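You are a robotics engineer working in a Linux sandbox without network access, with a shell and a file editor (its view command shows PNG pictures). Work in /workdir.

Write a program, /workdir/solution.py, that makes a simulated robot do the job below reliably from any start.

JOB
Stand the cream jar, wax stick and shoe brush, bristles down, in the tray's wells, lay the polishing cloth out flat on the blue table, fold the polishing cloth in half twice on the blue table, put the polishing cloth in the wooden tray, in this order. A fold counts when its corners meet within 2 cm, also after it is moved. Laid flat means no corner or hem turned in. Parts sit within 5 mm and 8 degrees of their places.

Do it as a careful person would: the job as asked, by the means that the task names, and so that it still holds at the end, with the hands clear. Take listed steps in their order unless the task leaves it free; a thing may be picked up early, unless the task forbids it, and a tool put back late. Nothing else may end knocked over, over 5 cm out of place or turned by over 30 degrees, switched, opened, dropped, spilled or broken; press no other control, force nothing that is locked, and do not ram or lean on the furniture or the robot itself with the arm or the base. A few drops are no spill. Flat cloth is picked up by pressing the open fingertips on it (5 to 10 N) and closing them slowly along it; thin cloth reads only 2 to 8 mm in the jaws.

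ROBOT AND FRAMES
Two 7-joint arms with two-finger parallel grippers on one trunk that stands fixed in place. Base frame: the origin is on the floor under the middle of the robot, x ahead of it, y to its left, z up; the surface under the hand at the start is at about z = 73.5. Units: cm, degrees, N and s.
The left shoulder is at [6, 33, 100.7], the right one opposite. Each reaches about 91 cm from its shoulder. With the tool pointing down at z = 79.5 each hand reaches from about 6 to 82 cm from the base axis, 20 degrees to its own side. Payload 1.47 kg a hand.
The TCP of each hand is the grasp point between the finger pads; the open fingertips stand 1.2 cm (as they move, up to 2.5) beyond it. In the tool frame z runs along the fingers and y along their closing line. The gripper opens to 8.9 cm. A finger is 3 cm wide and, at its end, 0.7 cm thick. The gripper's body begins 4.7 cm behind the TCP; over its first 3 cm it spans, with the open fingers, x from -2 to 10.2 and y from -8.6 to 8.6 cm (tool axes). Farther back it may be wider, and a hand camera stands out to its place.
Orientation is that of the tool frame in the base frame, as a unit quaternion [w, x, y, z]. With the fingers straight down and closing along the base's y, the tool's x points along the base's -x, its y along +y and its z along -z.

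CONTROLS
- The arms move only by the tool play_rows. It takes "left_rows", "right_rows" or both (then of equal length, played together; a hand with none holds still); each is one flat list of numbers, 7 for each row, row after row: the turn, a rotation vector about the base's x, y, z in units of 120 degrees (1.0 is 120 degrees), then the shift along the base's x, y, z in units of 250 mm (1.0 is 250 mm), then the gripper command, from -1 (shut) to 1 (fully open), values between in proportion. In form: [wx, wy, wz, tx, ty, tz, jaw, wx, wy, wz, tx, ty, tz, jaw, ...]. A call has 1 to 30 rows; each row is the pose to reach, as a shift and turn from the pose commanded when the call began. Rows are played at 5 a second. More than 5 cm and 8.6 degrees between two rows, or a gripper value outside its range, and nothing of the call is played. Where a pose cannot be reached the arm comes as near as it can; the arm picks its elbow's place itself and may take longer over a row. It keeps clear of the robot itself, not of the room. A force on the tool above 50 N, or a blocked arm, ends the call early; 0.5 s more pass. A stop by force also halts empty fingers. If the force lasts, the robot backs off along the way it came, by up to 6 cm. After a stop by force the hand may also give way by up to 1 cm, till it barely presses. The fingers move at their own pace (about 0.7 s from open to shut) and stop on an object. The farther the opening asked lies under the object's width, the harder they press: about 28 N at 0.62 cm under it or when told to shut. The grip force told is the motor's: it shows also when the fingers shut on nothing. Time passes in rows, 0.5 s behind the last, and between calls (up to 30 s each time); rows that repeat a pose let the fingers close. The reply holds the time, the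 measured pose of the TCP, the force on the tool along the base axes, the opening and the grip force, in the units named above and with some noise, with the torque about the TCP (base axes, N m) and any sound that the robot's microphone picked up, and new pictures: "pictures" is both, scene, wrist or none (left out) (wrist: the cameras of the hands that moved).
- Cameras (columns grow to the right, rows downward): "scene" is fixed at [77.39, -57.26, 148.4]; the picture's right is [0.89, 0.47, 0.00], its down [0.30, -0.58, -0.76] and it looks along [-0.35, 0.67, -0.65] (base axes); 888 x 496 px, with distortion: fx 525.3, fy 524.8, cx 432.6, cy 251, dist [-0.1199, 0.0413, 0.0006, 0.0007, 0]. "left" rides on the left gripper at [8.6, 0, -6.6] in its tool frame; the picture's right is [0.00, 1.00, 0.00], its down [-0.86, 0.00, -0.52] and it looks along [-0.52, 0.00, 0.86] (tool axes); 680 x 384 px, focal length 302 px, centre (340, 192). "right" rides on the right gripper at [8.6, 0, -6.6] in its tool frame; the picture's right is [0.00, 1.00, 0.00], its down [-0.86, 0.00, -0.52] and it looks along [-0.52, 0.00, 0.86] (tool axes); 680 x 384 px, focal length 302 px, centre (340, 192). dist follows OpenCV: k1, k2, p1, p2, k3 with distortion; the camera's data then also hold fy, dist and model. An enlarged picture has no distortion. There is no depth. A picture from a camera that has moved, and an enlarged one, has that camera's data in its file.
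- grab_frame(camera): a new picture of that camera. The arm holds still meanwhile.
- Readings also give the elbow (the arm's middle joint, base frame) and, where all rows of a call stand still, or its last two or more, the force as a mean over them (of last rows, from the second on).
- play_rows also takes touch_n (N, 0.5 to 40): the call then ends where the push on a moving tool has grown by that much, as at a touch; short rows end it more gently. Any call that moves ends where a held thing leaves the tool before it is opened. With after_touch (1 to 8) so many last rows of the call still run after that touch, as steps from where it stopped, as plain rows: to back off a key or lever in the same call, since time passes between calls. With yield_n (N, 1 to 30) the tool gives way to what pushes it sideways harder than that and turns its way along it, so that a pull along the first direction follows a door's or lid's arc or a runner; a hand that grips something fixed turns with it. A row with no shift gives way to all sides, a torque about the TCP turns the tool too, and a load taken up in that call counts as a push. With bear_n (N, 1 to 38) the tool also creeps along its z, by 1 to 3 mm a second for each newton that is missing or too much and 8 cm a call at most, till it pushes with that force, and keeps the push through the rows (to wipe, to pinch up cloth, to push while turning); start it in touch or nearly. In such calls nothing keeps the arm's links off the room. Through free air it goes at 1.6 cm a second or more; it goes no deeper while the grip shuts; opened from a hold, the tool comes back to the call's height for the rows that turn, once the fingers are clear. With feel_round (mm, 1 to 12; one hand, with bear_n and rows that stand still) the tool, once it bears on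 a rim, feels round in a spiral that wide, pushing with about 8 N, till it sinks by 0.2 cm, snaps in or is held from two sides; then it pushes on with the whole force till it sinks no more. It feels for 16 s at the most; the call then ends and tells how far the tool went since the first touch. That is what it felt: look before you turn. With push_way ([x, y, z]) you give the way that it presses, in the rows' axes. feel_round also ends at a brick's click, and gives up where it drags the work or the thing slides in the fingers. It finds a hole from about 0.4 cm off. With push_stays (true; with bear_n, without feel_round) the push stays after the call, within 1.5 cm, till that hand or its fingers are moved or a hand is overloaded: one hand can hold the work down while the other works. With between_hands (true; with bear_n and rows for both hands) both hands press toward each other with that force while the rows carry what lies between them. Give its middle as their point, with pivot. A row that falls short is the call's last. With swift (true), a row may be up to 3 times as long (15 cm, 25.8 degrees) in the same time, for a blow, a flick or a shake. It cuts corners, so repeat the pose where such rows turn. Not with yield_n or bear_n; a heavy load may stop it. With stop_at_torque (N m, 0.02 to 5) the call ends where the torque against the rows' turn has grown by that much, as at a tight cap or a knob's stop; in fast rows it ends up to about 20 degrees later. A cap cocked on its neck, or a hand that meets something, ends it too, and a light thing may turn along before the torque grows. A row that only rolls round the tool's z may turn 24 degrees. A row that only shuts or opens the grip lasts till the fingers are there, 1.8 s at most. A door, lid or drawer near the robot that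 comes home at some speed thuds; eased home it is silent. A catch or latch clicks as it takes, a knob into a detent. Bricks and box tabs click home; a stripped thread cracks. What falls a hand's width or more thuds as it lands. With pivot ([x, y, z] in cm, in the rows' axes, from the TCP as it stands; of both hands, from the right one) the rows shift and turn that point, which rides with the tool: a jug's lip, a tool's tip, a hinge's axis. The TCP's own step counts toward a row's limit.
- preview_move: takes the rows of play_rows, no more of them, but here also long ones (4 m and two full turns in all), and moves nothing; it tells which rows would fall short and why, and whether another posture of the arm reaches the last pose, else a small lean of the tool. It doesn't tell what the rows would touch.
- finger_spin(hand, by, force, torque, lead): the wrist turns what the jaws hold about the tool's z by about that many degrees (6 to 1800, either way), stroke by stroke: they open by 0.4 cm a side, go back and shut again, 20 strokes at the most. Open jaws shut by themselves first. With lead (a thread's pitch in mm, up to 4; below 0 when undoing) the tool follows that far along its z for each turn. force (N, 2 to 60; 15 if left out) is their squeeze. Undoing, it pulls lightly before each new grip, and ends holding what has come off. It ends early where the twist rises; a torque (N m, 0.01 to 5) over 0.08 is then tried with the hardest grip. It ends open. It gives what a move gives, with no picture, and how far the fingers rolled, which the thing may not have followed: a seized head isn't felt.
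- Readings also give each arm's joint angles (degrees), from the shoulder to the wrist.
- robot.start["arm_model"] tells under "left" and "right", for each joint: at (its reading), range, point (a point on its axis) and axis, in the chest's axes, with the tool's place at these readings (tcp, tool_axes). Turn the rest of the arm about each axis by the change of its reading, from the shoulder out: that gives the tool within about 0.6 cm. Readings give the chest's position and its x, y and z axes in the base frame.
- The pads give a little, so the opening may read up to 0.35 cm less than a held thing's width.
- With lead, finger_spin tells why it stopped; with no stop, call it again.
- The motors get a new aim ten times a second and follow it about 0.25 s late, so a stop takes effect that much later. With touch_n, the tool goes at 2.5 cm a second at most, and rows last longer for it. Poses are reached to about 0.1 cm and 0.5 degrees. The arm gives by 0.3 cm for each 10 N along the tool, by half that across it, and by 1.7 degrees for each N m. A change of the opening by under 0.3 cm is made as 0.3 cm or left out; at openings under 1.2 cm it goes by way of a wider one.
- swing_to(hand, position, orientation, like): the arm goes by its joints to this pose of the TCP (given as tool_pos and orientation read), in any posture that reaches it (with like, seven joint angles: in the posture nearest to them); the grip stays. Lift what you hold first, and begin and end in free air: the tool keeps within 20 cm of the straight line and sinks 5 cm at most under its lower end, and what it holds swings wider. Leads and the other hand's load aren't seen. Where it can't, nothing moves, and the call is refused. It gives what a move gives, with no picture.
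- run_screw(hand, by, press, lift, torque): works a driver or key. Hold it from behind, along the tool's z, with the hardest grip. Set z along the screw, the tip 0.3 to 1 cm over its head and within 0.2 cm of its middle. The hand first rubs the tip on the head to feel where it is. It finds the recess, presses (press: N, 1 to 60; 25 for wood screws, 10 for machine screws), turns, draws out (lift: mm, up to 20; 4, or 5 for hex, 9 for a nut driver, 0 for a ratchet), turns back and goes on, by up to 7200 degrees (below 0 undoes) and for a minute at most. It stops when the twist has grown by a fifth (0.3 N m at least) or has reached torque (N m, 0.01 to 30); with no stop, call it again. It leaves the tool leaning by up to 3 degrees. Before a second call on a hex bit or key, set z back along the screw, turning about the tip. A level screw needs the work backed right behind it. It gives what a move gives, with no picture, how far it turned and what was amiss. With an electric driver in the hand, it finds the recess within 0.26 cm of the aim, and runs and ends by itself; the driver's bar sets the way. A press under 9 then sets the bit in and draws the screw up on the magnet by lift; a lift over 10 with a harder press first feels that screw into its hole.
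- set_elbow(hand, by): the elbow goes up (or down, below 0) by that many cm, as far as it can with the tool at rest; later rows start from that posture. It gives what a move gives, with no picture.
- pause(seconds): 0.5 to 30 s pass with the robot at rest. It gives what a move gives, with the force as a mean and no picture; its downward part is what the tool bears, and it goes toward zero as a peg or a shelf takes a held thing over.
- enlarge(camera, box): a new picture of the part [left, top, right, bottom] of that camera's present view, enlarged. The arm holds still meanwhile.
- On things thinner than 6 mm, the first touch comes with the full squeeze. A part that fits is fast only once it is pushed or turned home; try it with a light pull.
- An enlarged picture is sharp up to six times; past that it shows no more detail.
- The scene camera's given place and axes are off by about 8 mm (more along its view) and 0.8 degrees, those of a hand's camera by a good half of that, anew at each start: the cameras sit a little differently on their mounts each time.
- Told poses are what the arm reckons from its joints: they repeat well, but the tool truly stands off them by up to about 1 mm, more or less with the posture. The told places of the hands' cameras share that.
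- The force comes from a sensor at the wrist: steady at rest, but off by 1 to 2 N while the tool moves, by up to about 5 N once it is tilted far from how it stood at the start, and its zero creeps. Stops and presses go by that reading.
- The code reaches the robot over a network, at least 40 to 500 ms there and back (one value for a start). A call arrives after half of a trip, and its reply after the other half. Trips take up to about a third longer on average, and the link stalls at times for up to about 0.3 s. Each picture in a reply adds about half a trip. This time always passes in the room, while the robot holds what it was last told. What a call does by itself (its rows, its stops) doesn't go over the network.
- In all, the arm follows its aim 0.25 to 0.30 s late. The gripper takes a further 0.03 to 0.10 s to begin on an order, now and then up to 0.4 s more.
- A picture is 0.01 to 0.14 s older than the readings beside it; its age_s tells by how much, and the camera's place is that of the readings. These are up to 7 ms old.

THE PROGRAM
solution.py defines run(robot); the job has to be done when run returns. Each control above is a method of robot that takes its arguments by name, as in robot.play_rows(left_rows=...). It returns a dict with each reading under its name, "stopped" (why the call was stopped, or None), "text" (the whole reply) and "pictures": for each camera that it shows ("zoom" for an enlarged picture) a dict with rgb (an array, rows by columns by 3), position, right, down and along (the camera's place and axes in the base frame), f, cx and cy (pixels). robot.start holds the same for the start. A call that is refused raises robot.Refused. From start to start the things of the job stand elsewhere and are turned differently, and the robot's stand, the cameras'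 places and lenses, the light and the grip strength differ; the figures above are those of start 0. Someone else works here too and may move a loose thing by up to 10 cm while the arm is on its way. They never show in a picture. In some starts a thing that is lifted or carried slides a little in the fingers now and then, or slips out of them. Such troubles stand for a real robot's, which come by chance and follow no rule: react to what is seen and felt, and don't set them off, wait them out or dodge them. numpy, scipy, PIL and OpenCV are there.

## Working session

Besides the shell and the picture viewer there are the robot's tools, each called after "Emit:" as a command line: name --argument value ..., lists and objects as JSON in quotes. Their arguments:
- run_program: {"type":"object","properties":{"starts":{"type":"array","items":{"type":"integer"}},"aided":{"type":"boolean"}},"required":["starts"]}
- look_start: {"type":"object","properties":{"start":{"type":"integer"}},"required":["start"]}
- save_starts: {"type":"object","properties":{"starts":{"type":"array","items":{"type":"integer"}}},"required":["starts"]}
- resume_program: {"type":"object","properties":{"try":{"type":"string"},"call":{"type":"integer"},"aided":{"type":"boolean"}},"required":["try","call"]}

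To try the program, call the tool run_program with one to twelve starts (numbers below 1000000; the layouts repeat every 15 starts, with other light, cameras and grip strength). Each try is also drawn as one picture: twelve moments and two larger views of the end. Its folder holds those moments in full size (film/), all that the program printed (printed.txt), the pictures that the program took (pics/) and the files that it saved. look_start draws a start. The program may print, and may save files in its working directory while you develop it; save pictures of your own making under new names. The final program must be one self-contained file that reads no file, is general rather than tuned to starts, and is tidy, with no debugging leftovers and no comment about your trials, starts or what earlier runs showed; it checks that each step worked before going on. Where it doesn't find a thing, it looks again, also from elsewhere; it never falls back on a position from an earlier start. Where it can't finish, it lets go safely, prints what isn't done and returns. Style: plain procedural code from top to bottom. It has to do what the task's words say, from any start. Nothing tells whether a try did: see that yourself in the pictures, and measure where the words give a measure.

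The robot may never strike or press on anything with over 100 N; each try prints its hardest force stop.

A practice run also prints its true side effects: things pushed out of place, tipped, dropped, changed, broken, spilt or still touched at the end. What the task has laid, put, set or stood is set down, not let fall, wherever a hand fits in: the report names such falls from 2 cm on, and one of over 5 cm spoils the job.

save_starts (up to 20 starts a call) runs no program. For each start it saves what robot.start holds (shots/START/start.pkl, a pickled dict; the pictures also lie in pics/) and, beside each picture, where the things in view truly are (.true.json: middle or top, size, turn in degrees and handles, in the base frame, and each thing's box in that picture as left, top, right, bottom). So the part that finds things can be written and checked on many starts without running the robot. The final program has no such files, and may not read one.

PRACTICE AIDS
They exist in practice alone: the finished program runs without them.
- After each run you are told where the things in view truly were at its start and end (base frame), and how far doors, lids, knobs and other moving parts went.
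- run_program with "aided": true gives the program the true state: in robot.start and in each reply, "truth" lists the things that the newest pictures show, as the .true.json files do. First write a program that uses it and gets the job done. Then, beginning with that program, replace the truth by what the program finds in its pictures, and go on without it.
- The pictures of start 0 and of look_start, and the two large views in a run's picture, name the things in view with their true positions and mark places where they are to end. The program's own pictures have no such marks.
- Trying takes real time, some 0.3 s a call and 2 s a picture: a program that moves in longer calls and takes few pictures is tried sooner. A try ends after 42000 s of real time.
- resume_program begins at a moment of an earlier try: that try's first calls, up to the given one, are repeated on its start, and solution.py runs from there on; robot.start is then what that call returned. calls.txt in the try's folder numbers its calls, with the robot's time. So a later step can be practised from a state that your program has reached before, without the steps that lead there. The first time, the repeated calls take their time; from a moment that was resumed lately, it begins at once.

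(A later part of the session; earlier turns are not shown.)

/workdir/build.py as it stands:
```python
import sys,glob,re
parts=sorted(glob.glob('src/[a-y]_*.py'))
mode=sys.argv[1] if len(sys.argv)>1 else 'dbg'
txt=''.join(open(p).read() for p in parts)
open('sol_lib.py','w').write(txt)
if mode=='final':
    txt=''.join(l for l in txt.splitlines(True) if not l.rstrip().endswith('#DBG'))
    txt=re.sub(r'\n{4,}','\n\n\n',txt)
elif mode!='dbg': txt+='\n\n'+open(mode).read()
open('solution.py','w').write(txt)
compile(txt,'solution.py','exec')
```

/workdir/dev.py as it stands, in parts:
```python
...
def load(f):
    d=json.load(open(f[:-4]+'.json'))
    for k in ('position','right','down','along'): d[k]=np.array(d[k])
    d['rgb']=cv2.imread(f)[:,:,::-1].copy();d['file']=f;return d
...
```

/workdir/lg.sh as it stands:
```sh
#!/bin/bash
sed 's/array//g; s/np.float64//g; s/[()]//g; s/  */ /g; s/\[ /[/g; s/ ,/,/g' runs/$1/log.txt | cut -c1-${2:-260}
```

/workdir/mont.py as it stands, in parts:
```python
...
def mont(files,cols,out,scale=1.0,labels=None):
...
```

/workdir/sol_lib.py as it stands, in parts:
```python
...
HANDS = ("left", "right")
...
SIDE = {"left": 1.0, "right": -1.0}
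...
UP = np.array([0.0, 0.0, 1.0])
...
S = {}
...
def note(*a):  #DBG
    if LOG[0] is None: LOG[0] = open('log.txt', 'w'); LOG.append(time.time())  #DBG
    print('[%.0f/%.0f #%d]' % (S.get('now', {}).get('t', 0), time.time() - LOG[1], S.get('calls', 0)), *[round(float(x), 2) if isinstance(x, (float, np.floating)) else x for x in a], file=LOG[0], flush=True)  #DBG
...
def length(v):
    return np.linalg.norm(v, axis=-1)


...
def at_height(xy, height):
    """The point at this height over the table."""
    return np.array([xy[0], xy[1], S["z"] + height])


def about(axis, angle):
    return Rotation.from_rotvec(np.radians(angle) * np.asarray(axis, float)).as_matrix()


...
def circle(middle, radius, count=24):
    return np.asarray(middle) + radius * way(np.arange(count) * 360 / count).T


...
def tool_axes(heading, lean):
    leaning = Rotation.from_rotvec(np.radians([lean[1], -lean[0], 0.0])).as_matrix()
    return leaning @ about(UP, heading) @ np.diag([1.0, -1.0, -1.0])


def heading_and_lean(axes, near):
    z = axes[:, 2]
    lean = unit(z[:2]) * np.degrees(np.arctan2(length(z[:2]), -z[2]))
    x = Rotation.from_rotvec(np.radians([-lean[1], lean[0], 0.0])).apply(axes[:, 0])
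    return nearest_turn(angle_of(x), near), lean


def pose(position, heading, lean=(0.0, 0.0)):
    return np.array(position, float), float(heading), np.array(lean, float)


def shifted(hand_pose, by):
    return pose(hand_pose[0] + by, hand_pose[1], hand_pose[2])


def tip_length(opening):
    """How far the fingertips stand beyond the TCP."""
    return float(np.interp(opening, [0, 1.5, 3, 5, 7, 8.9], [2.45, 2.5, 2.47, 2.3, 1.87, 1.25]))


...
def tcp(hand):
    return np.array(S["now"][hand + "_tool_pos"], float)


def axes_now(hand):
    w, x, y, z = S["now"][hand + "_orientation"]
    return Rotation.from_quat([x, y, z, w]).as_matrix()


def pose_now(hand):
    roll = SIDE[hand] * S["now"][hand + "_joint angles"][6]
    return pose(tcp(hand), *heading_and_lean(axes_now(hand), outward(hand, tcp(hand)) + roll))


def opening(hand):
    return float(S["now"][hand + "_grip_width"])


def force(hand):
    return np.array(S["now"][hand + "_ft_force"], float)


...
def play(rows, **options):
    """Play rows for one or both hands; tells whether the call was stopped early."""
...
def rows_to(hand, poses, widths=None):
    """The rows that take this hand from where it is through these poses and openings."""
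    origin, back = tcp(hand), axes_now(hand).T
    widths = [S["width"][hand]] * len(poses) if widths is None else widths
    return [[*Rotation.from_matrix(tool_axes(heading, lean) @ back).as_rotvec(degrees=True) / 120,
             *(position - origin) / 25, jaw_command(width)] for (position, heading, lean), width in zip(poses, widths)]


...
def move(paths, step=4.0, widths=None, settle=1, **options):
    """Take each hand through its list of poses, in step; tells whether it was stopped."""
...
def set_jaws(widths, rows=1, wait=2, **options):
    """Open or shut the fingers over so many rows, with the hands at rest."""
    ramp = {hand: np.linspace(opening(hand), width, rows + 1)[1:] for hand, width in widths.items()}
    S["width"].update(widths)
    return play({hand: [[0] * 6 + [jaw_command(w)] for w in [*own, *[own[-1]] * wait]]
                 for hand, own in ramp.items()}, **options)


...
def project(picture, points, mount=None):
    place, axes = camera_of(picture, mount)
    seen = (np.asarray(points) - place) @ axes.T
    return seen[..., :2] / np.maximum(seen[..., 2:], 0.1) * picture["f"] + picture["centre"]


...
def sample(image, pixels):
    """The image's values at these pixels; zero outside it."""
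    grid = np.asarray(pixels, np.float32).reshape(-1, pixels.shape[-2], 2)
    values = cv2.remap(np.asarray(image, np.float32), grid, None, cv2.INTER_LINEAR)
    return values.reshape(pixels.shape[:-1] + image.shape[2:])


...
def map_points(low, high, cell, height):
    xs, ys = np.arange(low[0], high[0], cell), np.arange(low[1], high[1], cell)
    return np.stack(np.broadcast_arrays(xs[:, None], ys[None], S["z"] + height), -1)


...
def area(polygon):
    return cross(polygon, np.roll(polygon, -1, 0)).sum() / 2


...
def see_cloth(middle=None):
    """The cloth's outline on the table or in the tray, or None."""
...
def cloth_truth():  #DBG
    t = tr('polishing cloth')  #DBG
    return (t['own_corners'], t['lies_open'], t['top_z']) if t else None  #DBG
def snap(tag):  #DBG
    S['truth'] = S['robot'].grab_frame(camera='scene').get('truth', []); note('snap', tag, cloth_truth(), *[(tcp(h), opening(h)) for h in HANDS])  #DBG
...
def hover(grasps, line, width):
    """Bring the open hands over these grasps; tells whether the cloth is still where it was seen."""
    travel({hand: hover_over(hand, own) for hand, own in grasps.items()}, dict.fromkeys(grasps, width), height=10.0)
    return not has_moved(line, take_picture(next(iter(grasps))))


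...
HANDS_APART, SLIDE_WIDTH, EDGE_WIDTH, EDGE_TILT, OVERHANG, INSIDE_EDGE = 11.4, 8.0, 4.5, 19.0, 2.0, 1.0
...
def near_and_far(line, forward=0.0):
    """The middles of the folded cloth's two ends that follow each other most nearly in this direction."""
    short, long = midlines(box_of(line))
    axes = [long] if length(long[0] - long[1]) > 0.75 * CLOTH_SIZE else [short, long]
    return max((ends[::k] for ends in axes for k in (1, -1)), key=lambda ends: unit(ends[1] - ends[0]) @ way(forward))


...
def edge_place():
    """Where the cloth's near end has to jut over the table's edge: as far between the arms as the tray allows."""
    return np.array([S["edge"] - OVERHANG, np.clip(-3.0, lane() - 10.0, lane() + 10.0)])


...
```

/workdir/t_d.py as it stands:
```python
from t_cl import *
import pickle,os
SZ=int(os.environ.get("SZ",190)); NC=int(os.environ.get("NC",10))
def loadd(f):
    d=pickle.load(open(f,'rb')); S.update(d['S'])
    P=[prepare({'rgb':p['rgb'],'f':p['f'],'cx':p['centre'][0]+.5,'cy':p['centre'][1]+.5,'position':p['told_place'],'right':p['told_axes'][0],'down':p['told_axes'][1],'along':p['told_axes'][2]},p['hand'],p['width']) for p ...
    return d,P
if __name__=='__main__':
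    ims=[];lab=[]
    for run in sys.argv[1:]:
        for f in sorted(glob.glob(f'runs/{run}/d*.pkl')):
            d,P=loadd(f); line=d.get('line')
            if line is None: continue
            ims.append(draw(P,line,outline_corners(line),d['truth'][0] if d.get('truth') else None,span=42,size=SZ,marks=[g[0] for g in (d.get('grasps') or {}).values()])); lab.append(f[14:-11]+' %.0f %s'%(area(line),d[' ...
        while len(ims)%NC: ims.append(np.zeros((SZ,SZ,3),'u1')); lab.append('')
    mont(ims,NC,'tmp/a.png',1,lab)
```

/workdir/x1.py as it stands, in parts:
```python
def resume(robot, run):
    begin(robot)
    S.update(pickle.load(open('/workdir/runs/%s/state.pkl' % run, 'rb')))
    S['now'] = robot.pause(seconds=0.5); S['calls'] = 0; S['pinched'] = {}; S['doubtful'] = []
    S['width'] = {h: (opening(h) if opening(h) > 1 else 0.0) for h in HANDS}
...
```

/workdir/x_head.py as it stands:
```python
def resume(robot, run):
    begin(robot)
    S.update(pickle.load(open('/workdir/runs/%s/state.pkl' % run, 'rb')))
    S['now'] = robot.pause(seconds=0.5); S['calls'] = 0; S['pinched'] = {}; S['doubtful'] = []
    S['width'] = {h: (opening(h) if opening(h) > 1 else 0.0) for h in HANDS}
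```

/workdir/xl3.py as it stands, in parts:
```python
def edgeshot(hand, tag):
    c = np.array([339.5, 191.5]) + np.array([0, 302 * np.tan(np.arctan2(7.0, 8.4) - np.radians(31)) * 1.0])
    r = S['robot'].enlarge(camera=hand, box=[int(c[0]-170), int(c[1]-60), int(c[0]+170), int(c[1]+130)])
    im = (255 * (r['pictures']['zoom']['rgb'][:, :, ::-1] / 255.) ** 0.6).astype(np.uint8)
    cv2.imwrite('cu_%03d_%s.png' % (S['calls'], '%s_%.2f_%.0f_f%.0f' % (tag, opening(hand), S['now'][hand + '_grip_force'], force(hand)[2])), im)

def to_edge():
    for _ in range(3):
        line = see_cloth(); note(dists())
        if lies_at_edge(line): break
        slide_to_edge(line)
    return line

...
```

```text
truly, parts that move: ninth strap end turns from 0 (shut) to 125 (open) degrees: 125 at the start, 125 to 125 on the way, 125 at the end; first strap end turns from 0 (shut) to 125 (open) degrees: 125 at the start, 125 to 125 on the way, 125 at the end; second strap end turns from 0 (shut) to 125 (open) degrees: 125 at the start, 125 to 125 on the way, 125 at the end; eighth strap end turns from 0 (shut) to 125 (open) degrees: 125 at the start, 125 to 125 on the way, 125 at the end; third strap end turns from 0 (shut) to 125 (open) degrees: 125 at the start, 125 to 125 on the way, 125 at the end; fourth strap end turns from 0 (shut) to 125 (open) degrees: 125 at the start, 125 to 125 on the way, 125 at the end; fifth strap end turns from 0 (shut) to 125 (open) degrees: 125 at the start, 125 to 125 on the way, 125 at the end; seventh strap end turns from 0 (shut) to 125 (open) degrees: 125 at the start, 125 to 125 on the way, 125 at the end
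done 3 592.9

start 22: the program ran to its end; ended at 666 s after 288 calls; force stops 0; side effects: none; picture: runs/062_start22/film.png
truly, at the start (base frame, cm): shoe brush middle [73.6, 15.7, 75.2], turned 111.0 degrees; cream jar middle [70.8, 6.2, 75.5], turned 71.0 degrees; wax stick middle [68.9, 25.0, 76.4], turned 7.0 degrees; polishing cloth middle [68.4, -8.8, 75.2], its own corners [[69.4, 3.1, 74.0], [70.0, -6.5, 73.6], [77.3, -18.2, 74.8], [60.7, -5.8, 73.6]], 27% lying open; blue table top [59.0, 0.5, 73.5], turned 0.0 degrees; wooden tray top [48.5, 20.0, 74.1], turned -90.0 degrees; top plate middle [37.2, 59.5, 75.8], turned -90.0 degrees; guide plate middle [29.0, 59.5, 75.3], turned -90.0 degrees; medium punch middle [33.2, 44.0, 76.5], turned -90.0 degrees; medium punch middle [37.6, 44.0, 76.5], turned -90.0 degrees; die base middle [46.5, 59.5, 78.6], turned -90.0 degrees; large punch middle [42.0, 44.0, 76.5], turned -90.0 degrees; small punch middle [35.4, 40.0, 76.5], turned -90.0 degrees; medium punch middle [46.4, 44.0, 76.5], turned -90.0 degrees; small punch middle [39.8, 40.0, 76.5], turned -90.0 degrees; ninth strap end middle [58.6, -38.8, 82.3], turned to 125.0 degrees (shut 0.0, open 125.0)
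truly, at the end (base frame, cm): shoe brush middle [61.7, 24.6, 75.8], turned 89.0 degrees; cream jar middle [61.7, 16.9, 76.1], turned -18.0 degrees; wax stick middle [61.8, 12.1, 77.0], turned -77.0 degrees; polishing cloth middle [49.1, 20.2, 74.6], its own corners [[41.1, 26.2, 74.5], [55.1, 15.1, 75.9], [41.2, 27.2, 75.2], [40.8, 26.8, 74.7]], 26% lying open; blue table top [59.0, 0.5, 73.5], turned 0.0 degrees; wooden tray top [48.5, 20.0, 74.1], turned -90.0 degrees; small punch middle [35.4, 40.0, 76.5], turned -90.0 degrees; small punch middle [39.8, 40.0, 76.5], turned -90.0 degrees; medium punch middle [37.6, 44.0, 76.5], turned -90.0 degrees; medium punch middle [33.2, 44.0, 76.5], turned -90.0 degrees; small punch middle [44.2, 40.0, 76.5], turned -90.0 degrees; large punch middle [42.0, 44.0, 76.5], turned -90.0 degrees; medium punch middle [46.4, 44.0, 76.5], turned -90.0 degrees; medium punch middle [48.6, 40.0, 76.5], turned -90.0 degrees; small punch middle [50.8, 44.0, 76.5], turned -90.0 degrees; punch rack middle [42.0, 42.0, 74.6], turned -90.0 degrees
truly, parts that move: ninth strap end turns from 0 (shut) to 125 (open) degrees: 125 at the start, 125 to 125 on the way, 125 at the end; first strap end turns from 0 (shut) to 125 (open) degrees: 125 at the start, 125 to 125 on the way, 125 at the end; eighth strap end turns from 0 (shut) to 125 (open) degrees: 125 at the start, 125 to 125 on the way, 125 at the end; third strap end turns from 0 (shut) to 125 (open) degrees: 125 at the start, 125 to 125 on the way, 125 at the end; fourth strap end turns from 0 (shut) to 125 (open) degrees: 125 at the start, 125 to 125 on the way, 125 at the end; fifth strap end turns from 0 (shut) to 125 (open) degrees: 125 at the start, 125 to 125 on the way, 125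 at the end; seventh strap end turns from 0 (shut) to 125 (open) degrees: 125 at the start, 125 to 125 on the way, 125 at the end; sixth strap end turns from 0 (shut) to 125 (open) degrees: 125 at the start, 125 to 125 on the way, 125 at the end
done 3 660.9

start 23: the program ran to its end; ended at 626 s after 294 calls; force stops 0; side effects: none; picture: runs/062_start23/film.png
truly, at the start (base frame, cm): shoe brush middle [74.1, 33.0, 75.2], turned 0.0 degrees; cream jar middle [76.7, 25.4, 75.5], turned 70.0 degrees; wax stick middle [67.9, -3.2, 76.4], turned -76.0 degrees; polishing cloth middle [75.5, -14.8, 75.8], its own corners [[79.1, -4.2, 73.8], [73.7, -15.1, 73.6], [82.7, -23.8, 74.2], [74.1, -9.1, 75.7]], 17% lying open; blue table top [59.0, 0.5, 73.5], turned 0.0 degrees; wooden tray top [48.5, 20.0, 74.1], turned -90.0 degrees; ninth strap end middle [58.6, -38.8, 82.3], turned to 125.0 degrees (shut 0.0, open 125.0); guide plate middle [29.0, 59.5, 75.3], turned -90.0 degrees; top plate middle [37.2, 59.5, 75.8], turned -90.0 degrees; first strap end middle [62.2, -38.3, 82.2], turned to 125.0 degrees (shut 0.0, open 125.0); medium punch middle [33.2, 44.0, 76.5], turned -90.0 degrees; second strap end middle [64.5, -38.3, 82.2], turned to 125.0 degrees (shut 0.0, open 125.0); medium punch middle [37.6, 44.0, 76.5], turned -90.0 degrees; die base middle [46.5, 59.5, 78.6], turned -90.0 degrees; large punch middle [42.0, 44.0, 76.5], turned -90.0 degrees; eighth strap end middle [58.6, -45.2, 82.3], turned to 125.0 degrees (shut 0.0, open 125.0)
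truly, at the end (base frame, cm): shoe brush middle [74.1, 33.0, 75.2], turned 0.0 degrees; cream jar middle [61.8, 16.8, 76.1], turned 54.0 degrees; wax stick middle [61.7, 12.1, 77.0], turned -166.0 degrees; polishing cloth middle [49.0, 20.3, 74.6], its own corners [[42.3, 27.3, 75.0], [42.1, 27.3, 74.3], [42.1, 27.2, 74.7], [42.2, 27.2, 74.9]], 24% lying open; blue table top [59.0, 0.5, 73.5], turned 0.0 degrees; wooden tray top [48.5, 20.0, 74.1], turned -90.0 degrees; small punch middle [35.4, 40.0, 76.5], turned -90.0 degrees; small punch middle [39.8, 40.0, 76.5], turned -90.0 degrees; medium punch middle [37.6, 44.0, 76.5], turned -90.0 degrees; medium punch middle [33.2, 44.0, 76.5], turned -90.0 degrees; small punch middle [44.2, 40.0, 76.5], turned -90.0 degrees; large punch middle [42.0, 44.0, 76.5], turned -90.0 degrees; medium punch middle [46.4, 44.0, 76.5], turned -90.0 degrees; medium punch middle [48.6, 40.0, 76.5], turned -90.0 degrees; small punch middle [50.8, 44.0, 76.5], turned -90.0 degrees; punch rack middle [42.0, 42.0, 74.6], turned -90.0 degrees
truly, parts that move: ninth strap end turns from 0 (shut) to 125 (open) degrees: 125 at the start, 125 to 125 on the way, 125 at the end; first strap end turns from 0 (shut) to 125 (open) degrees: 125 at the start, 125 to 125 on the way, 125 at the end; second strap end turns from 0 (shut) to 125 (open) degrees: 125 at the start, 125 to 125 on the way, 125 at the end; eighth strap end turns from 0 (shut) to 125 (open) degrees: 125 at the start, 125 to 125 on the way, 125 at the end; third strap end turns from 0 (shut) to 125 (open) degrees: 125 at the start, 125 to 125 on the way, 125 at the end; fifth strap end turns from 0 (shut) to 125 (open) degrees: 125 at the start, 125 to 125 on the way, 125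 at the end; seventh strap end turns from 0 (shut) to 125 (open) degrees: 125 at the start, 125 to 125 on the way, 125 at the end; sixth strap end turns from 0 (shut) to 125 (open) degrees: 125 at the start, 125 to 125 on the way, 125 at the end
Not done: shoe brush
done 3 620.7

start 24: the program ran to its end; ended at 564 s after 268 calls; force stops 0; side effects: none; picture: runs/062_start24/film.png
truly, at the start (base frame, cm): shoe brush middle [78.4, 19.6, 75.2], turned 92.0 degrees; cream jar middle [70.7, 5.9, 75.5], turned 95.0 degrees; wax stick middle [68.9, -0.1, 76.4], turned 51.0 degrees; polishing cloth middle [68.3, -14.4, 75.5], its own corners [[66.0, -3.7, 73.6], [67.8, -12.7, 73.6], [77.4, -23.2, 73.6], [61.4, -13.5, 73.6]], 25% lying open; blue table top [59.0, 0.5, 73.5], turned 0.0 degrees; wooden tray top [48.5, 20.0, 74.1], turned -90.0 degrees; small punch middle [39.8, 40.0, 76.5], turned -90.0 degrees; small punch middle [44.2, 40.0, 76.5], turned -90.0 degrees; small punch middle [35.4, 40.0, 76.5], turned -90.0 degrees; wooden tray middle [52.0, 20.0, 74.8], turned -90.0 degrees; medium punch middle [48.6, 40.0, 76.5], turned -90.0 degrees; medium punch middle [37.6, 44.0, 76.5], turned -90.0 degrees; large punch middle [42.0, 44.0, 76.5], turned -90.0 degrees; medium punch middle [46.4, 44.0, 76.5], turned -90.0 degrees; medium punch middle [33.2, 44.0, 76.5], turned -90.0 degrees; punch rack middle [42.0, 42.0, 74.6], turned -90.0 degrees
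truly, at the end (base frame, cm): shoe brush middle [61.7, 24.7, 75.8], turned 90.0 degrees; cream jar middle [61.7, 17.0, 76.1], turned -24.0 degrees; wax stick middle [61.8, 12.1, 77.0], turned -69.0 degrees; polishing cloth middle [48.8, 20.0, 74.7], its own corners [[41.9, 26.2, 74.2], [42.8, 26.8, 75.9], [41.1, 27.2, 74.5], [42.1, 27.0, 74.4]], 26% lying open; blue table top [59.0, 0.5, 73.5], turned 0.0 degrees; wooden tray top [48.5, 20.0, 74.1], turned -90.0 degrees; small punch middle [35.4, 40.0, 76.5], turned -90.0 degrees; small punch middle [39.8, 40.0, 76.5], turned -90.0 degrees; medium punch middle [37.6, 44.0, 76.5], turned -90.0 degrees; medium punch middle [33.2, 44.0, 76.5], turned -90.0 degrees; small punch middle [44.2, 40.0, 76.5], turned -90.0 degrees; large punch middle [42.0, 44.0, 76.5], turned -90.0 degrees; medium punch middle [46.4, 44.0, 76.5], turned -90.0 degrees; medium punch middle [48.6, 40.0, 76.5], turned -90.0 degrees; punch rack middle [42.0, 42.0, 74.6], turned -90.0 degrees; small punch middle [50.8, 44.0, 76.5], turned -90.0 degrees
truly, parts that move: ninth strap end turns from 0 (shut) to 125 (open) degrees: 125 at the start, 125 to 125 on the way, 125 at the end; eighth strap end turns from 0 (shut) to 125 (open) degrees: 125 at the start, 125 to 125 on the way, 125 at the end; third strap end turns from 0 (shut) to 125 (open) degrees: 125 at the start, 125 to 125 on the way, 125 at the end; fourth strap end turns from 0 (shut) to 125 (open) degrees: 125 at the start, 125 to 125 on the way, 125 at the end; first strap end turns from 0 (shut) to 125 (open) degrees: 125 at the start, 125 to 125 on the way, 125 at the end; second strap end turns from 0 (shut) to 125 (open) degrees: 125 at the start, 125 to 125 on the way,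 125 at the end; fifth strap end turns from 0 (shut) to 125 (open) degrees: 125 at the start, 125 to 125 on the way, 125 at the end; seventh strap end turns from 0 (shut) to 125 (open) degrees: 125 at the start, 125 to 125 on the way, 125 at the end
done 3 559.3

start 25: the program ran to its end; ended at 660 s after 273 calls; force stops 0; side effects: none; picture: runs/062_start25/film.png
truly, at the start (base frame, cm): shoe brush middle [73.2, 26.9, 75.2], turned -159.0 degrees; cream jar middle [64.9, 3.6, 75.5], turned -62.0 degrees; wax stick middle [73.0, 14.8, 76.4], turned 79.0 degrees; polishing cloth middle [80.4, -8.2, 75.6], its own corners [[78.8, 3.9, 73.6], [82.6, -6.0, 73.6], [86.8, -17.2, 67.9], [74.7, -6.6, 75.4]], 18% lying open; blue table top [59.0, 0.5, 73.5], turned 0.0 degrees; wooden tray top [48.5, 20.0, 74.1], turned -90.0 degrees; small punch middle [44.2, 40.0, 76.5], turned -90.0 degrees; small punch middle [39.8, 40.0, 76.5], turned -90.0 degrees; medium punch middle [48.6, 40.0, 76.5], turned -90.0 degrees; small punch middle [35.4, 40.0, 76.5], turned -90.0 degrees; wooden tray middle [52.0, 20.0, 74.8], turned -90.0 degrees; medium punch middle [46.4, 44.0, 76.5], turned -90.0 degrees; ninth strap end middle [58.6, -38.8, 82.3], turned to 125.0 degrees (shut 0.0, open 125.0); large punch middle [42.0, 44.0, 76.5], turned -90.0 degrees; small punch middle [50.8, 44.0, 76.5], turned -90.0 degrees; medium punch middle [37.6, 44.0, 76.5], turned -90.0 degrees
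truly, at the end (base frame, cm): shoe brush middle [61.7, 24.6, 75.8], turned 90.0 degrees; cream jar middle [61.8, 16.8, 76.1], turned -152.0 degrees; wax stick middle [61.9, 12.1, 77.0], turned -11.0 degrees; polishing cloth middle [39.9, -3.3, 73.9], its own corners [[33.6, 4.2, 74.8], [33.5, 3.6, 74.6], [33.2, 3.7, 73.8], [33.2, 3.2, 73.6]], 26% lying open; blue table top [59.0, 0.5, 73.5], turned 0.0 degrees; wooden tray top [48.5, 20.0, 74.1], turned -90.0 degrees; small punch middle [35.4, 40.0, 76.5], turned -90.0 degrees; small punch middle [39.8, 40.0, 76.5], turned -90.0 degrees; medium punch middle [37.6, 44.0, 76.5], turned -90.0 degrees; medium punch middle [33.2, 44.0, 76.5], turned -90.0 degrees; small punch middle [44.2, 40.0, 76.5], turned -90.0 degrees; large punch middle [42.0, 44.0, 76.5], turned -90.0 degrees; medium punch middle [46.4, 44.0, 76.5], turned -90.0 degrees; medium punch middle [48.6, 40.0, 76.5], turned -90.0 degrees; small punch middle [50.8, 44.0, 76.5], turned -90.0 degrees; punch rack middle [42.0, 42.0, 74.6], turned -90.0 degrees
truly, parts that move: ninth strap end turns from 0 (shut) to 125 (open) degrees: 125 at the start, 125 to 125 on the way, 125 at the end; first strap end turns from 0 (shut) to 125 (open) degrees: 125 at the start, 125 to 125 on the way, 125 at the end; second strap end turns from 0 (shut) to 125 (open) degrees: 125 at the start, 125 to 125 on the way, 125 at the end; eighth strap end turns from 0 (shut) to 125 (open) degrees: 125 at the start, 125 to 125 on the way, 125 at the end; third strap end turns from 0 (shut) to 125 (open) degrees: 125 at the start, 125 to 125 on the way, 125 at the end; fourth strap end turns from 0 (shut) to 125 (open) degrees: 125 at the start, 125 to 125 on the way, 125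 at the end; fifth strap end turns from 0 (shut) to 125 (open) degrees: 125 at the start, 125 to 125 on the way, 125 at the end; seventh strap end turns from 0 (shut) to 125 (open) degrees: 125 at the start, 125 to 125 on the way, 125 at the end
done 2 655.6

start 29: the program ran to its end; ended at 959 s after 440 calls; force stops 0; side effects: none; picture: runs/062_start29/film.png
truly, at the start (base frame, cm): shoe brush middle [73.4, 25.8, 75.2], turned -177.0 degrees; cream jar middle [74.3, 32.4, 75.5], turned 174.0 degrees; wax stick middle [66.2, -4.9, 76.4], turned 50.0 degrees; polishing cloth middle [75.0, 0.0, 75.8], its own corners [[72.2, 10.0, 73.6], [72.5, -1.1, 73.6], [84.3, -7.2, 75.3], [70.6, 2.5, 73.7]], 17% lying open; blue table top [59.0, 5.5, 73.5], turned 0.0 degrees; wooden tray top [48.5, 25.0, 74.1], turned -90.0 degrees; ninth strap end middle [58.6, -33.8, 82.3], turned to 125.0 degrees (shut 0.0, open 125.0); first strap end middle [62.2, -33.3, 82.2], turned to 125.0 degrees (shut 0.0, open 125.0); second strap end middle [64.5, -33.3, 82.2], turned to 125.0 degrees (shut 0.0, open 125.0); small punch middle [39.8, 45.0, 76.5], turned -90.0 degrees; small punch middle [35.4, 45.0, 76.5], turned -90.0 degrees; eighth strap end middle [58.6, -40.2, 82.3], turned to 125.0 degrees (shut 0.0, open 125.0); small punch middle [44.2, 45.0, 76.5], turned -90.0 degrees; wooden tray middle [52.0, 25.0, 74.8], turned -90.0 degrees; medium punch middle [48.6, 45.0, 76.5], turned -90.0 degrees; moulded upper middle [61.2, -37.1, 78.1], turned 0.0 degrees
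truly, at the end (base frame, cm): shoe brush middle [61.8, 29.8, 75.8], turned -90.0 degrees; cream jar middle [61.8, 21.8, 76.1], turned 173.0 degrees; wax stick middle [61.8, 17.1, 77.0], turned -40.0 degrees; polishing cloth middle [49.6, 24.7, 74.6], its own corners [[42.6, 32.1, 74.9], [42.3, 32.4, 74.6], [42.3, 32.1, 74.2], [52.6, 20.1, 75.0]], 25% lying open; blue table top [59.0, 5.5, 73.5], turned 0.0 degrees; wooden tray top [48.5, 25.0, 74.1], turned -90.0 degrees; small punch middle [35.4, 45.0, 76.5], turned -90.0 degrees; small punch middle [39.8, 45.0, 76.5], turned -90.0 degrees; medium punch middle [37.6, 49.0, 76.5], turned -90.0 degrees; small punch middle [44.2, 45.0, 76.5], turned -90.0 degrees; medium punch middle [33.2, 49.0, 76.5], turned -90.0 degrees; large punch middle [42.0, 49.0, 76.5], turned -90.0 degrees; medium punch middle [46.4, 49.0, 76.5], turned -90.0 degrees; medium punch middle [48.6, 45.0, 76.5], turned -90.0 degrees; punch rack middle [42.0, 47.0, 74.6], turned -90.0 degrees; small punch middle [50.8, 49.0, 76.5], turned -90.0 degrees
truly, parts that move: ninth strap end turns from 0 (shut) to 125 (open) degrees: 125 at the start, 125 to 125 on the way, 125 at the end; first strap end turns from 0 (shut) to 125 (open) degrees: 125 at the start, 125 to 125 on the way, 125 at the end; second strap end turns from 0 (shut) to 125 (open) degrees: 125 at the start, 125 to 125 on the way, 125 at the end; eighth strap end turns from 0 (shut) to 125 (open) degrees: 125 at the start, 125 to 125 on the way, 125 at the end; seventh strap end turns from 0 (shut) to 125 (open) degrees: 125 at the start, 125 to 125 on the way, 125 at the end; sixth strap end turns from 0 (shut) to 125 (open) degrees: 125 at the start, 125 to 125 on the way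, 125 at the end; fourth strap end turns from 0 (shut) to 125 (open) degrees: 125 at the start, 125 to 125 on the way, 125 at the end; fifth strap end turns from 0 (shut) to 125 (open) degrees: 125 at the start, 125 to 125 on the way, 125 at the end
done 3 953.7
```

```bash
cd /workdir && cat > st.py <<'E'
import sys,re,glob
for run in sorted(glob.glob('runs/%s_start*'%sys.argv[1]),key=lambda r:int(r.split('start')[1])):
    out=[];stage=0
    for l in open(run+'/log.txt'):
        l=re.sub(r'array|np.float64|[()]','',l); b=l.split('] ',1)[1].strip() if '] ' in l else ''
        if b.startswith('LAY'): out.append('L%s%d'%({'12.0':'o','10.0':'e','38.0':'t'}.get(b.split()[1].strip(','),'?'),b.count("'")//2))
        elif b.startswith('wiped'): out.append('W')
        elif b.startswith('put down'): out.append('PUT')
        elif b.startswith('slid'): out.append('s')
        elif b.startswith('lifted') and "'" not in b: out.append('g'+'/'.join(re.findall(r'(\d\.\d+), \[',b)))
        elif b.startswith('folded?'):
            w=b.split(); d=eval(b.split('DIST')[1]); s=sorted(d)
            t='F%s:%s'%(w[1],'/'.join(map(str,s[:2])) if s[2]>12 else s[-1])
            t=t[3:]
            if not [o for o in out if o[0].isdigit()] or [o for o in out if o[0].isdigit()][-1]!=t: out.append(t)
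        elif b.startswith('!!'): out.append('!')
    print(run.split('start')[1],' '.join(o for o in out if o!='!'))
E
python3 st.py 062
```

```text
Traceback (most recent call last):
  File "/workdir/st.py", line 12, in <module>
    w=b.split(); d=eval(b.split('DIST')[1]); s=sorted(d)
                   ~~~~^^^^^^^^^^^^^^^^^^^^
  File "<string>", line 1
    ', [0.4, 29.4, 2.6, 27.9, 29.6, 27.7]
    ^
SyntaxError: unterminated string literal (detected at line 1)
```

```bash
cd /workdir && sed -i "s/eval(b.split('DIST')\[1\])/eval(b.split('DIST')[1][2:])/" st.py && python3 st.py 062
```

```text
15 Lo1 Le2 Lt2 0.4/2.6 s 0.7/2.5 s 0.4/2.5 g0.29/0.29 2.4 s s 0.9 g0.38/0.38 0.7
16 Lo1 Le2 Lt2 0.3/0.5 s 0.5/0.7 g0.25/0.29 1.4 s 1.5 s 1.4 g0.4/0.4 1.5
17 Lo1 Lt2 Le2 Lt2 0.4/0.5 s 0.4/0.6 g0.28/0.25 1.1 s 1.3 g0.45/0.39 0.9
18 Le2 Le2 Lt2 Le2 Lt2 0.7/0.7 s 0.5/0.6 g1.15/0.29 0.7/2.8 g0.35/0.96 0.8/2.1 g0.38/1.15 0.8/1.7 s 0.7/1.2 g0.06/1.15 0.7/1.7 g0.35/0.93 0.8/1.6
19 Le2 Le2 Le2 Le2 Lt2 Le2 W Lt2 0.4/1.1 s 0.5/1.0 g0.32/0.27 1.8 s 2.0 g0.41/0.41 1.6
20 Le2 Lt2 0.8/0.8 s 0.8/1.1 g0.29/0.24 1.1 s 1.3 g0.43/0.36 2.9 s 2.3 g0.36/0.36 2.5 g0.24/0.41 1.7 s 1.8 g0.43/0.41 1.5
21 Le2 Lt2 0.1/0.3 s g0.2/0.28 1.2 s g0.32/0.41 g0.48/0.41
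22 Le2 Le2 PUT PUT Le1 Le2 Lt2 0.3/0.5 s g0.24/0.2 18.7 s 18.6 g0.4/0.4 18.5
23 Lo1 Le2 Le2 Le2 Le2 Lt2 0.6/0.6 s 0.6/0.7 g0.24/0.27 0.9 s 1.0 s 0.8 g0.41/0.48 0.7
24 Le2 Le2 Lt2 W Le2 0.3/1.0 s 0.5/1.0 g0.28/0.28 2.4 s 2.7 g0.44/0.44 2.2
25 Lo1 Le2 Lt2 0.5/1.0 s 0.6/0.9 g0.19/0.29 1.0 s 1.4 g0.38/0.93 1.6 g0.38/0.96 1.4 s 1.7 g0.38/0.35 s g0.38/0.32 1.6
29 Lo1 Le2 Le2 Le2 PUT Le2 Lt2 PUT Le2 Lt2 Le2 Le2 1.0/6.1 s 0.8/7.5 g0.32/0.16 0.8/7.6 g0.32/0.16 0.9/8.0 s 0.9/7.9 g0.28/0.2 15.6 s 15.5 s g0.4/0.4 16.0
```

```bash
cd /workdir && cat > v4.py <<'E'
import sys,glob
from t_d import *
ims=[];lab=[]
for a in sys.argv[1:]:
    run,lo,hi=a.split(':')
    fs=sorted(glob.glob(f'runs/{run}/d*_flat.pkl')+glob.glob(f'runs/{run}/d*_see.pkl'))
    for f in fs[int(lo):int(hi)]:
        d,P=loadd(f); line=d['line']; c=line.mean(0)
        p=min(P,key=lambda p:length(p['told_place'][:2]-c))
        k=(1.15 if area(line)>300 else .65)
        g=map_points(c-17*k,c+17*k,34*k/SZ,0.3)
        im=sample(p['rgb'],project(p,g))[::-1,::-1,::-1][:SZ,:SZ]
        im=np.ascontiguousarray((255*(im/255)**float(os.environ.get('G',1))).astype('u1'))
        px=lambda q:tuple(np.round([(c[1]+17*k-q[1])*SZ/34/k-1,(c[0]+17*k-q[0])*SZ/34/k-1]).astype(int))
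        for t in (d['truth'][0] if d.get('truth') else []): cv2.circle(im,px(t),2,(0,0,255),1)
        ims.append(im); lab.append(f[14:-4])
mont(ims,NC,'tmp/a.png',1,lab)
E
SZ=330 NC=4 python3 v4.py 062_start29:0:2 062_start15:0:2 062_start22:1:4 062_start24:0:5
```

```text
(no output)
```

View /workdir/tmp/a.png

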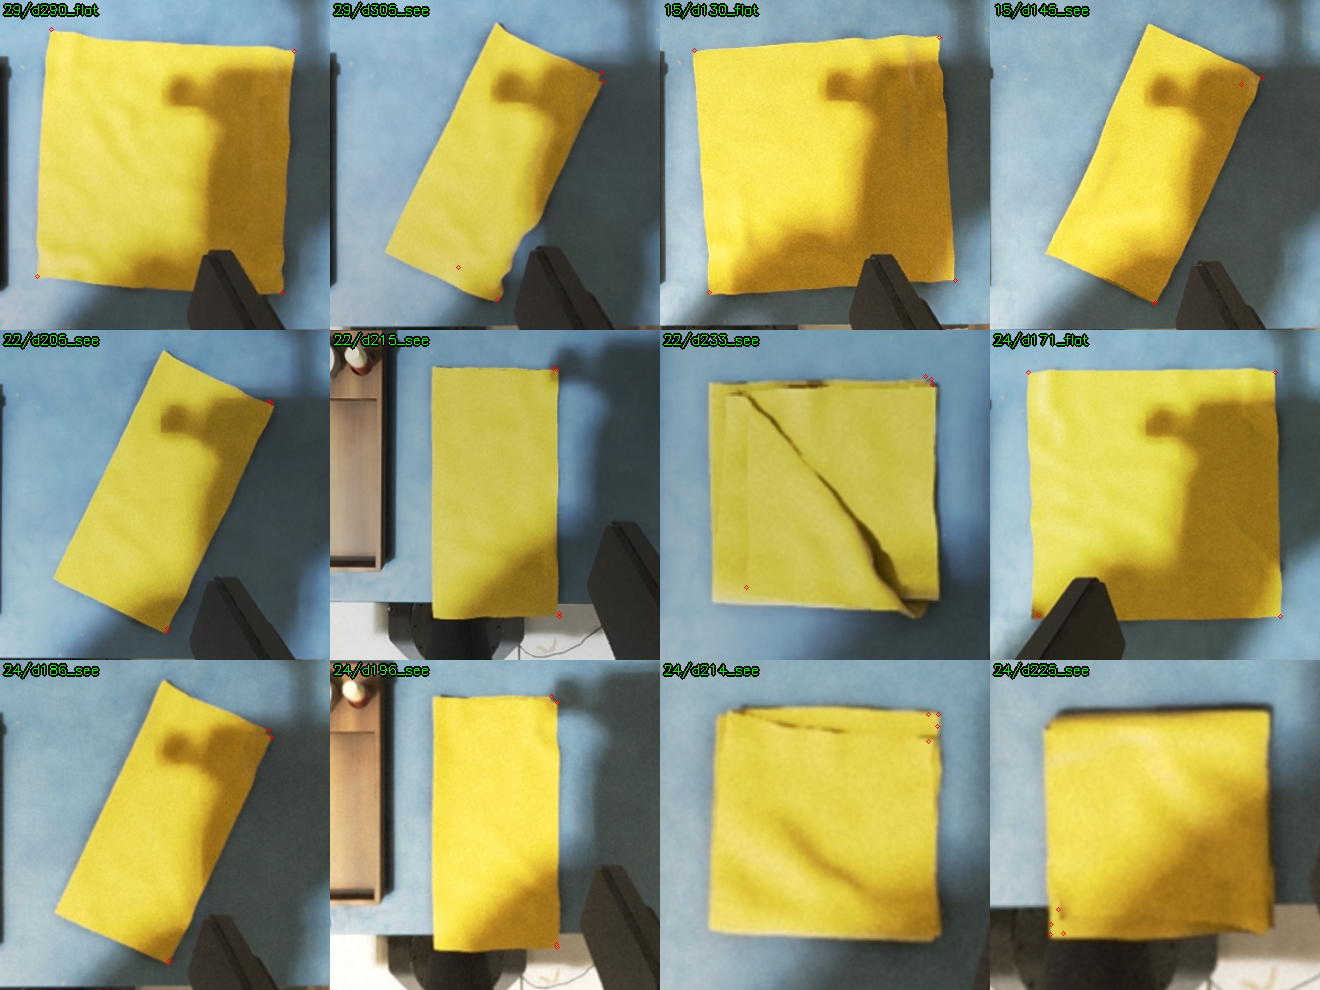

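```bash
cd /workdir && cat > bite.py <<'E'
import sys,re,glob,numpy as np
np.set_printoptions(precision=1,suppress=True,linewidth=200)
for run in sorted(glob.glob('runs/%s_start*'%sys.argv[1]),key=lambda r:int(r.split('start')[1])):
    want=None
    for l in open(run+'/log.txt'):
        l=re.sub(r'array|np.float64|[()]','',l); b=l.split('] ',1)[1].strip() if '] ' in l else ''
        if b.startswith('LOOK [['): before=np.array(eval(b[5:b.index(']]')+2]))
        if b.startswith('touched'): touch=re.findall(r'([-\d.]+) *\]',b)
        if b.startswith('lifted') and "'" not in b: want='/'.join(re.findall(r'(\d\.\d+), \[',b))
        elif b.startswith('LOOK'): want=None
        elif want and b.startswith('snap carried'):
            c=np.array(eval(b[13:b.index(']]')+2])); T=np.array([[float(x) for x in t.split(',')] for t in re.findall(r'\[([^\[\]]+)\]',b[b.index(']]')+2:])])
            h=int(np.argmin([np.linalg.norm(c-t,axis=1).min() for t in T])); k=[i for i in np.argsort(before[:,2]) if before[i,0]<38]
            print(run.split('start')[1],want,'LR'[h],touch,'before',*[before[i,[0,2]]-[34,73.5] for i in k],'| in hand',*[(c[i]-T[h]+[0,0,2.45]) for i in k]); want=None
E
python3 bite.py 062
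```

```text
15 0.29/0.29 R ['0.18', '0.24'] before [-1.1  0.1] [-0.9  0.4] | in hand [-0.1 -1.4  1.2] [ 0.  -1.5  1.3]
15 0.38/0.38 L ['0.44', '0.35'] before [-1.  -0.3] [-1.4  0.2] [-1.1  0.2] [-1.   0.6] | in hand [-0.1  1.3  0.5] [0.1 1.4 1.1] [-0.   1.6  0.5] [0.1 1.3 1.5]
16 0.25/0.29 R ['0.19', '0.26'] before [-1.5 -0.5] [-1.3  0.2] | in hand [-0.1 -1.3  0.4] [-0.  -1.8  1.8]
16 0.4/0.4 L ['0.49', '0.46'] before [-0.8  0.1] [-0.7  0.6] [-1.3  0.7] [0.1 1. ] | in hand [-0.1  0.9  0.5] [-0.   1.6  0.7] [-0.1  1.4  1.7] [0.2 1.6 0.8]
17 0.28/0.25 R ['0.26', '0.22'] before [-1.2 -0.2] [-1.   0.4] | in hand [-0.  -1.6  1.4] [ 0.1 -1.4  1.5]
17 0.45/0.39 L ['0.54', '0.32'] before [-1.6 -0.4] [-1.7  0.1] [-1.5  0.1] [-0.9  0.6] | in hand [-0.1  1.3  0.6] [0.1 1.5 1.1] [-0.   1.5  0.8] [0.1 1.8 1.2]
19 0.32/0.27 R ['0.23', '0.26'] before [-1.  0.] [-1.4  0.1] | in hand [-0.1 -1.4  0.4] [-0.  -1.6  2. ]
19 0.41/0.41 L ['0.46', '0.41'] before [-1.5 -0.6] [-0.8 -0.5] [-1.8  0.5] [-0.1  0.7] | in hand [-0.1  0.9  0.1] [-0.1  1.5  0.5] [-0.1  1.8  2.1] [0.1 1.8 0.9]
20 0.29/0.24 R ['0.2', '0.21'] before [-1.4 -0.5] [-0.9  0.4] | in hand [-0.  -1.1  0.8] [ 0.1 -1.3  1.6]
20 0.43/0.41 L ['0.46', '0.33'] before [-1.  -0.2] [-1.2  0.1] [-1.2  1.2] [-0.9  1.6] | in hand [-0.1  1.3  0.6] [-0.   1.7  1.2] [0.1 1.7 1.6] [0.2 1.6 1.7]
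21 0.2/0.28 R ['0.17', '0.22'] before [-1.4 -0.2] [-1.3  0.1] | in hand [-0.1 -1.3  0.5] [ 0.  -1.   2.2]
21 0.48/0.41 L ['0.42', '0.39'] before [-0.9  0.1] [-0.7  0.2] [-1.2  0.9] [-0.5  1. ] | in hand [-0.1  1.5  0.7] [0.  1.4 0.8] [0.  1.  1.6] [0.1 0.9 1.3]
22 0.24/0.2 R ['0.19', '0.22'] before [-1.2 -0.1] [-1.5 -0.1] | in hand [ -2.4  11.1 -11.1] [-0.  -1.8  1.3]
22 0.4/0.4 L ['0.36', '0.44'] before [-2.6 -0.7] [-2.3 -0.5] [-2.1  0. ] | in hand [-0.1  0.2  1.5] [0.  1.  1.9] [0.1 1.2 2.1]
23 0.24/0.27 R ['0.17', '0.22'] before [-1.5 -0.4] [-1.1  0.2] | in hand [-0.1 -1.3  0.9] [-0.  -1.2  1.3]
23 0.41/0.48 L ['0.45', '0.37'] before [-1.1  0.1] [-0.9  0.5] [-1.3  0.7] [-0.8  0.8] | in hand [-0.1  1.6  0.6] [-0.   1.3  0.7] [-0.   1.3  1.3] [0.1 1.4 1.3]
24 0.28/0.28 R ['0.27', '0.29'] before [-1.  -0.1] [-1.4  0.2] | in hand [-0.  -1.5  0.5] [-0.  -1.6  1.9]
24 0.44/0.44 L ['0.53', '0.45'] before [-1.7 -0.3] [-1.8  0.2] [-1.1  0.2] [-0.1  1.8] | in hand [-0.2  0.6  1.1] [-0.1  1.7  2. ] [-0.1  1.4  1. ] [0.1 1.4 1. ]
25 0.19/0.29 R ['0.18', '0.19'] before [-1.5 -0.2] [-1.3  0.3] | in hand [ 0.1 -0.8  1. ] [ 0.1 -1.   1.4]
29 0.28/0.2 R ['0.15', '0.15'] before [1.7 0.1] [-0.6  0.7] | in hand [-0.7  9.9 -8.3] [-0.  -1.4  1. ]
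29 0.4/0.4 L ['0.3', '0.35'] before [-1.6 -0.5] [-1.  0.] [-1.2  0.7] | in hand [0.1 1.3 0.8] [0.2 1.5 1.3] [0.3 1.2 1.4]
```

```bash
cd /workdir && ./lg.sh 062_start18 250 | grep -n -A14 "slid" | head -40; grep -c . runs/062_start18/calls.txt; sed -n '186,204p' runs/062_start18/calls.txt | cut -c1-150
```

```text
106:[456/1533 #191] slid [0.5 -0.9 4.4]
107-[462/1547 #195] LOOK [[61.6, -18.0, 73.6], [33.0, -18.4, 73.4], [32.5, -18.3, 73.3], [61.5, -18.3, 74.1]], 0.5, 74.5
108-[462/1547 #195] near edge 34.03 97
109-[462/1547 #195] folded? 1 15.1 30.1 436.6 'DIST', [28.6, 0.5, 29.0, 0.6, 29.1, 28.5]
110-[462/1547 #195] folded? 2 15.1 30.1 436.6 'DIST', [28.6, 0.5, 29.0, 0.6, 29.1, 28.5]
111-[462/1547 #195] at edge? [31.8 -10.95] [61.9 -10.95] 0.0 34.03 -20.77
112-[468/1552 #197] bare 0.0
113-[476/1576 #200] touched [0.01, 0.03, 0.02], 0.4 [0.08, 0.05, 0.22], 0.3
114-[476/1576 #200] arms [86.3, 21.8, -33.6, 147.9, -27.6, -11.1, 172.6], [9.92, 18.3, 126.29] [-37.9, -49.2, 105.0, 158.6, 58.6, 28.4, 105.3], [-9.1, -14.79, 118.78]
115-[480/1606 #201] closed 1.15, [-1., 0., 4.6] 0.35, [-2.2, 0.8, 6.6]
116-[482/1622 #202] lifted 1.15, [0.3, 0.2, 0.1] 0.29, [-0.4, -0.1, 0.4]
117-[492/1654 #207] LOOK [[61.5, -17.8, 73.6], [34.6, -16.9, 73.6], [32.1, -18.2, 73.3], [61.3, -18.2, 74.1]], 0.5, 74.5
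118-[492/1654 #207] near edge 34.03 95
119-[492/1654 #207] folded? 1 15.1 30.17 424.84 'DIST', [26.9, 2.8, 29.2, 0.7, 29.4, 26.7]
120-[492/1654 #207] folded? 2 15.1 30.17 424.84 'DIST', [26.9, 2.8, 29.2, 0.7, 29.4, 26.7]
--
144:[569/1886 #237] slid [-0.3 -2.2 5. ]
145-[575/1899 #241] LOOK [[61.5, -18.0, 73.6], [33.3, -17.7, 72.9], [32.4, -18.1, 73.5], [61.1, -18.4, 74.0]], 0.48, 74.6
146-[575/1899 #241] near edge 34.08 96
147-[575/1899 #241] folded? 1 15.2 29.76 419.89 'DIST', [28.2, 1.2, 28.7, 0.7, 29.1, 27.8]
148-[575/1899 #241] folded? 2 15.2 29.76 419.89 'DIST', [28.2, 1.2, 28.7, 0.7, 29.1, 27.8]
149-[575/1899 #241] at edge? [31.84 -10.9 ] [61.6 -10.9] -0.0 34.08 -20.77
150-[581/1903 #243] bare 0.0
151-[588/1920 #246] touched [0.04, -0.09, -0. ], 0.1 [0.07, 0.02, 0.2 ], 0.4
152-[588/1920 #246] arms [88.1, 22.7, -36.1, 147.5, -31.1, -12.0, 176.3], [9.6, 17.92, 126.11] [-34.9, -60.9, 103.8, 157.0, 69.8, 38.8, 97.8], [-12.6, -13.8, 113.91]
153-[593/1951 #247] closed 0.03, [-1.3, 0.9, 4.8] 1.15, [-1.4, -0.7, 3.8]
154-[594/1960 #248] !! stopped in row 4 left hand: the held thing left the tool; the commanded pose is now the measured one
155-[594/1960 #248] lifted 0.06, [-0.2, 0.7, -1.3] 1.15, [-0.5, 0.1, 0.3]
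156-[604/1990 #253] LOOK [[61.5, -17.9, 73.6], [33.4, -17.4, 72.7], [31.8, -18.0, 73.0], [61.1, -18.3, 74.0]], 0.5, 74.4
157-[604/1990 #253] near edge 34.11 98
158-[604/1990 #253] folded? 1 15.1 29.39 420.85 'DIST', [28.1, 1.7, 29.3, 0.7, 29.7, 27.7]
275
186 419.4 s grab_frame
187 424.8 s play_rows
188 425.0 s grab_frame
189 426.9 s play_rows
190 428.8 s play_rows
191 431.4 s play_rows
192 435.1 s play_rows
193 435.4 s grab_frame
194 435.8 s grab_frame
195 440.1 s play_rows
196 442.9 s play_rows
197 443.2 s grab_frame
198 446.7 s play_rows
199 448.9 s play_rows
200 455.8 s play_rows
201 458.0 s play_rows
202 462.5 s play_rows
203 462.8 s grab_frame
204 463.4 s grab_frame
```

```bash
cd /workdir && python3 - <<'E'
import pickle,glob
s=pickle.load(open(glob.glob('shots/*/start.pkl')[0],'rb'))
for h in ('left','right'):
    m=s['arm_model'][h]
    print([j['range'] for j in (m['joints'] if 'joints' in m else m)] if isinstance(m,list) or 'joints' in m else m.keys())
E
cat > xl5.py <<'E'
def edge_pose2(hand, y, x, height, tilt, width):
    axes = about((0, 1, 0), -tilt) @ tool_axes(SIDE[hand] * 90.0, edge_lean())
    offset = axes @ [0.0, -SIDE[hand] * width / 2, tip_length(width)] - 1.2 * abs(axes[2, 0]) * UP
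    return pose(at_height((S["edge"] + x, y + SIDE[hand] * HANDS_APART / 2), height) - offset, *heading_and_lean(axes, SIDE[hand] * 90.0))

def roll2(y, stages):
    steps = np.vstack([np.linspace(a, b, 6)[1:] for a, b in zip(stages, stages[1:])] + [stages[-1]] * 2)
    S["width"].update(dict.fromkeys(HANDS, stages[-1][3]))
    play({hand: rows_to(hand, [edge_pose2(hand, y, *step) for step in steps], steps[:, 3]) for hand in HANDS})

def inhand(tag):
    snap(tag); c = np.array(cloth_truth()[0])
    note('INHAND', tag, opening('left'), opening('right'), *[c[i] - tcp(h) - 2.45 * axes_now(h)[:, 2] for i in range(4) for h in HANDS if length(c[i] - tcp(h)) < 6])

def trial(line, stages, shots=False, tag=''):
    near, _ = near_and_far(line); y = near[1]
    first = {h: edge_pose2(h, y, *stages[0]) for h in HANDS}
    hover({h: edge_pose2(h, y, -2.0, -2.0, 0.0, stages[0][3]) for h in HANDS}, line, stages[0][3])
    move({h: [shifted(p, 2.5 * UP), p] for h, p in first.items()}, step=0.5, touch_n=6.0)
    note('arms', *[(S['now'][h + '_joint angles'], tcp(h) - first[h][0]) for h in HANDS])
    if shots:
        for i in range(len(stages) - 1):
            roll2(y, stages[i:i + 2]); edgeshot('right', tag + str(i)); inhand(str(i))
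    else:
        roll2(y, stages)
    note('closed', *[(opening(h), force(h)) for h in HANDS])
    move({hand: [shifted(pose_now(hand), [1.0, 0, 2.5])] for hand in HANDS}, step=0.5, settle=2)
    inhand(tag); edgeshot('right', tag + 'r'); edgeshot('left', tag + 'l')
    move({h: [edge_pose2(h, y, 1.5, 0.6, 0.0, 0.0)] for h in HANDS}, step=0.5)
    set_jaws(dict.fromkeys(HANDS, 2.5), wait=1)
    move({h: [edge_pose2(h, y, -4.0, 0.8, 0.0, 2.5), edge_pose2(h, y, -2.0, 8.0, 0.0, 2.5)] for h in HANDS}, step=0.7, settle=0)
E
cat x_head.py xl3.py xl5.py - > x1.py <<'E'
def edge_lean():
    y = edge_place()[1]
    return np.array([0.0, 1.3 * (y - np.clip(y, -3.0, 3.0))])
A = [(-2.4, -1.9, 19.0, 8.0), (-1.4, -1.8, 19.0, 7.7), (-0.4, -1.0, 14.0, 7.2), (-0.3, 0.1, 8.0, 5.5), (0.7, 0.45, 5.0, 3.0), (1.0, 0.4, 0.0, 0.0)]
def run(robot):
    resume(robot, '062_start18')
    for k in range(3):
        line = to_edge()
        trial(line, A, k == 0, 'a%d' % k)
    see_cloth()
E
python3 build.py x1.py
```

```text
dict_keys(['at', 'range', 'point', 'axis', 'slides', 'tcp', 'tool_axes'])
dict_keys(['at', 'range', 'point', 'axis', 'slides', 'tcp', 'tool_axes'])
```

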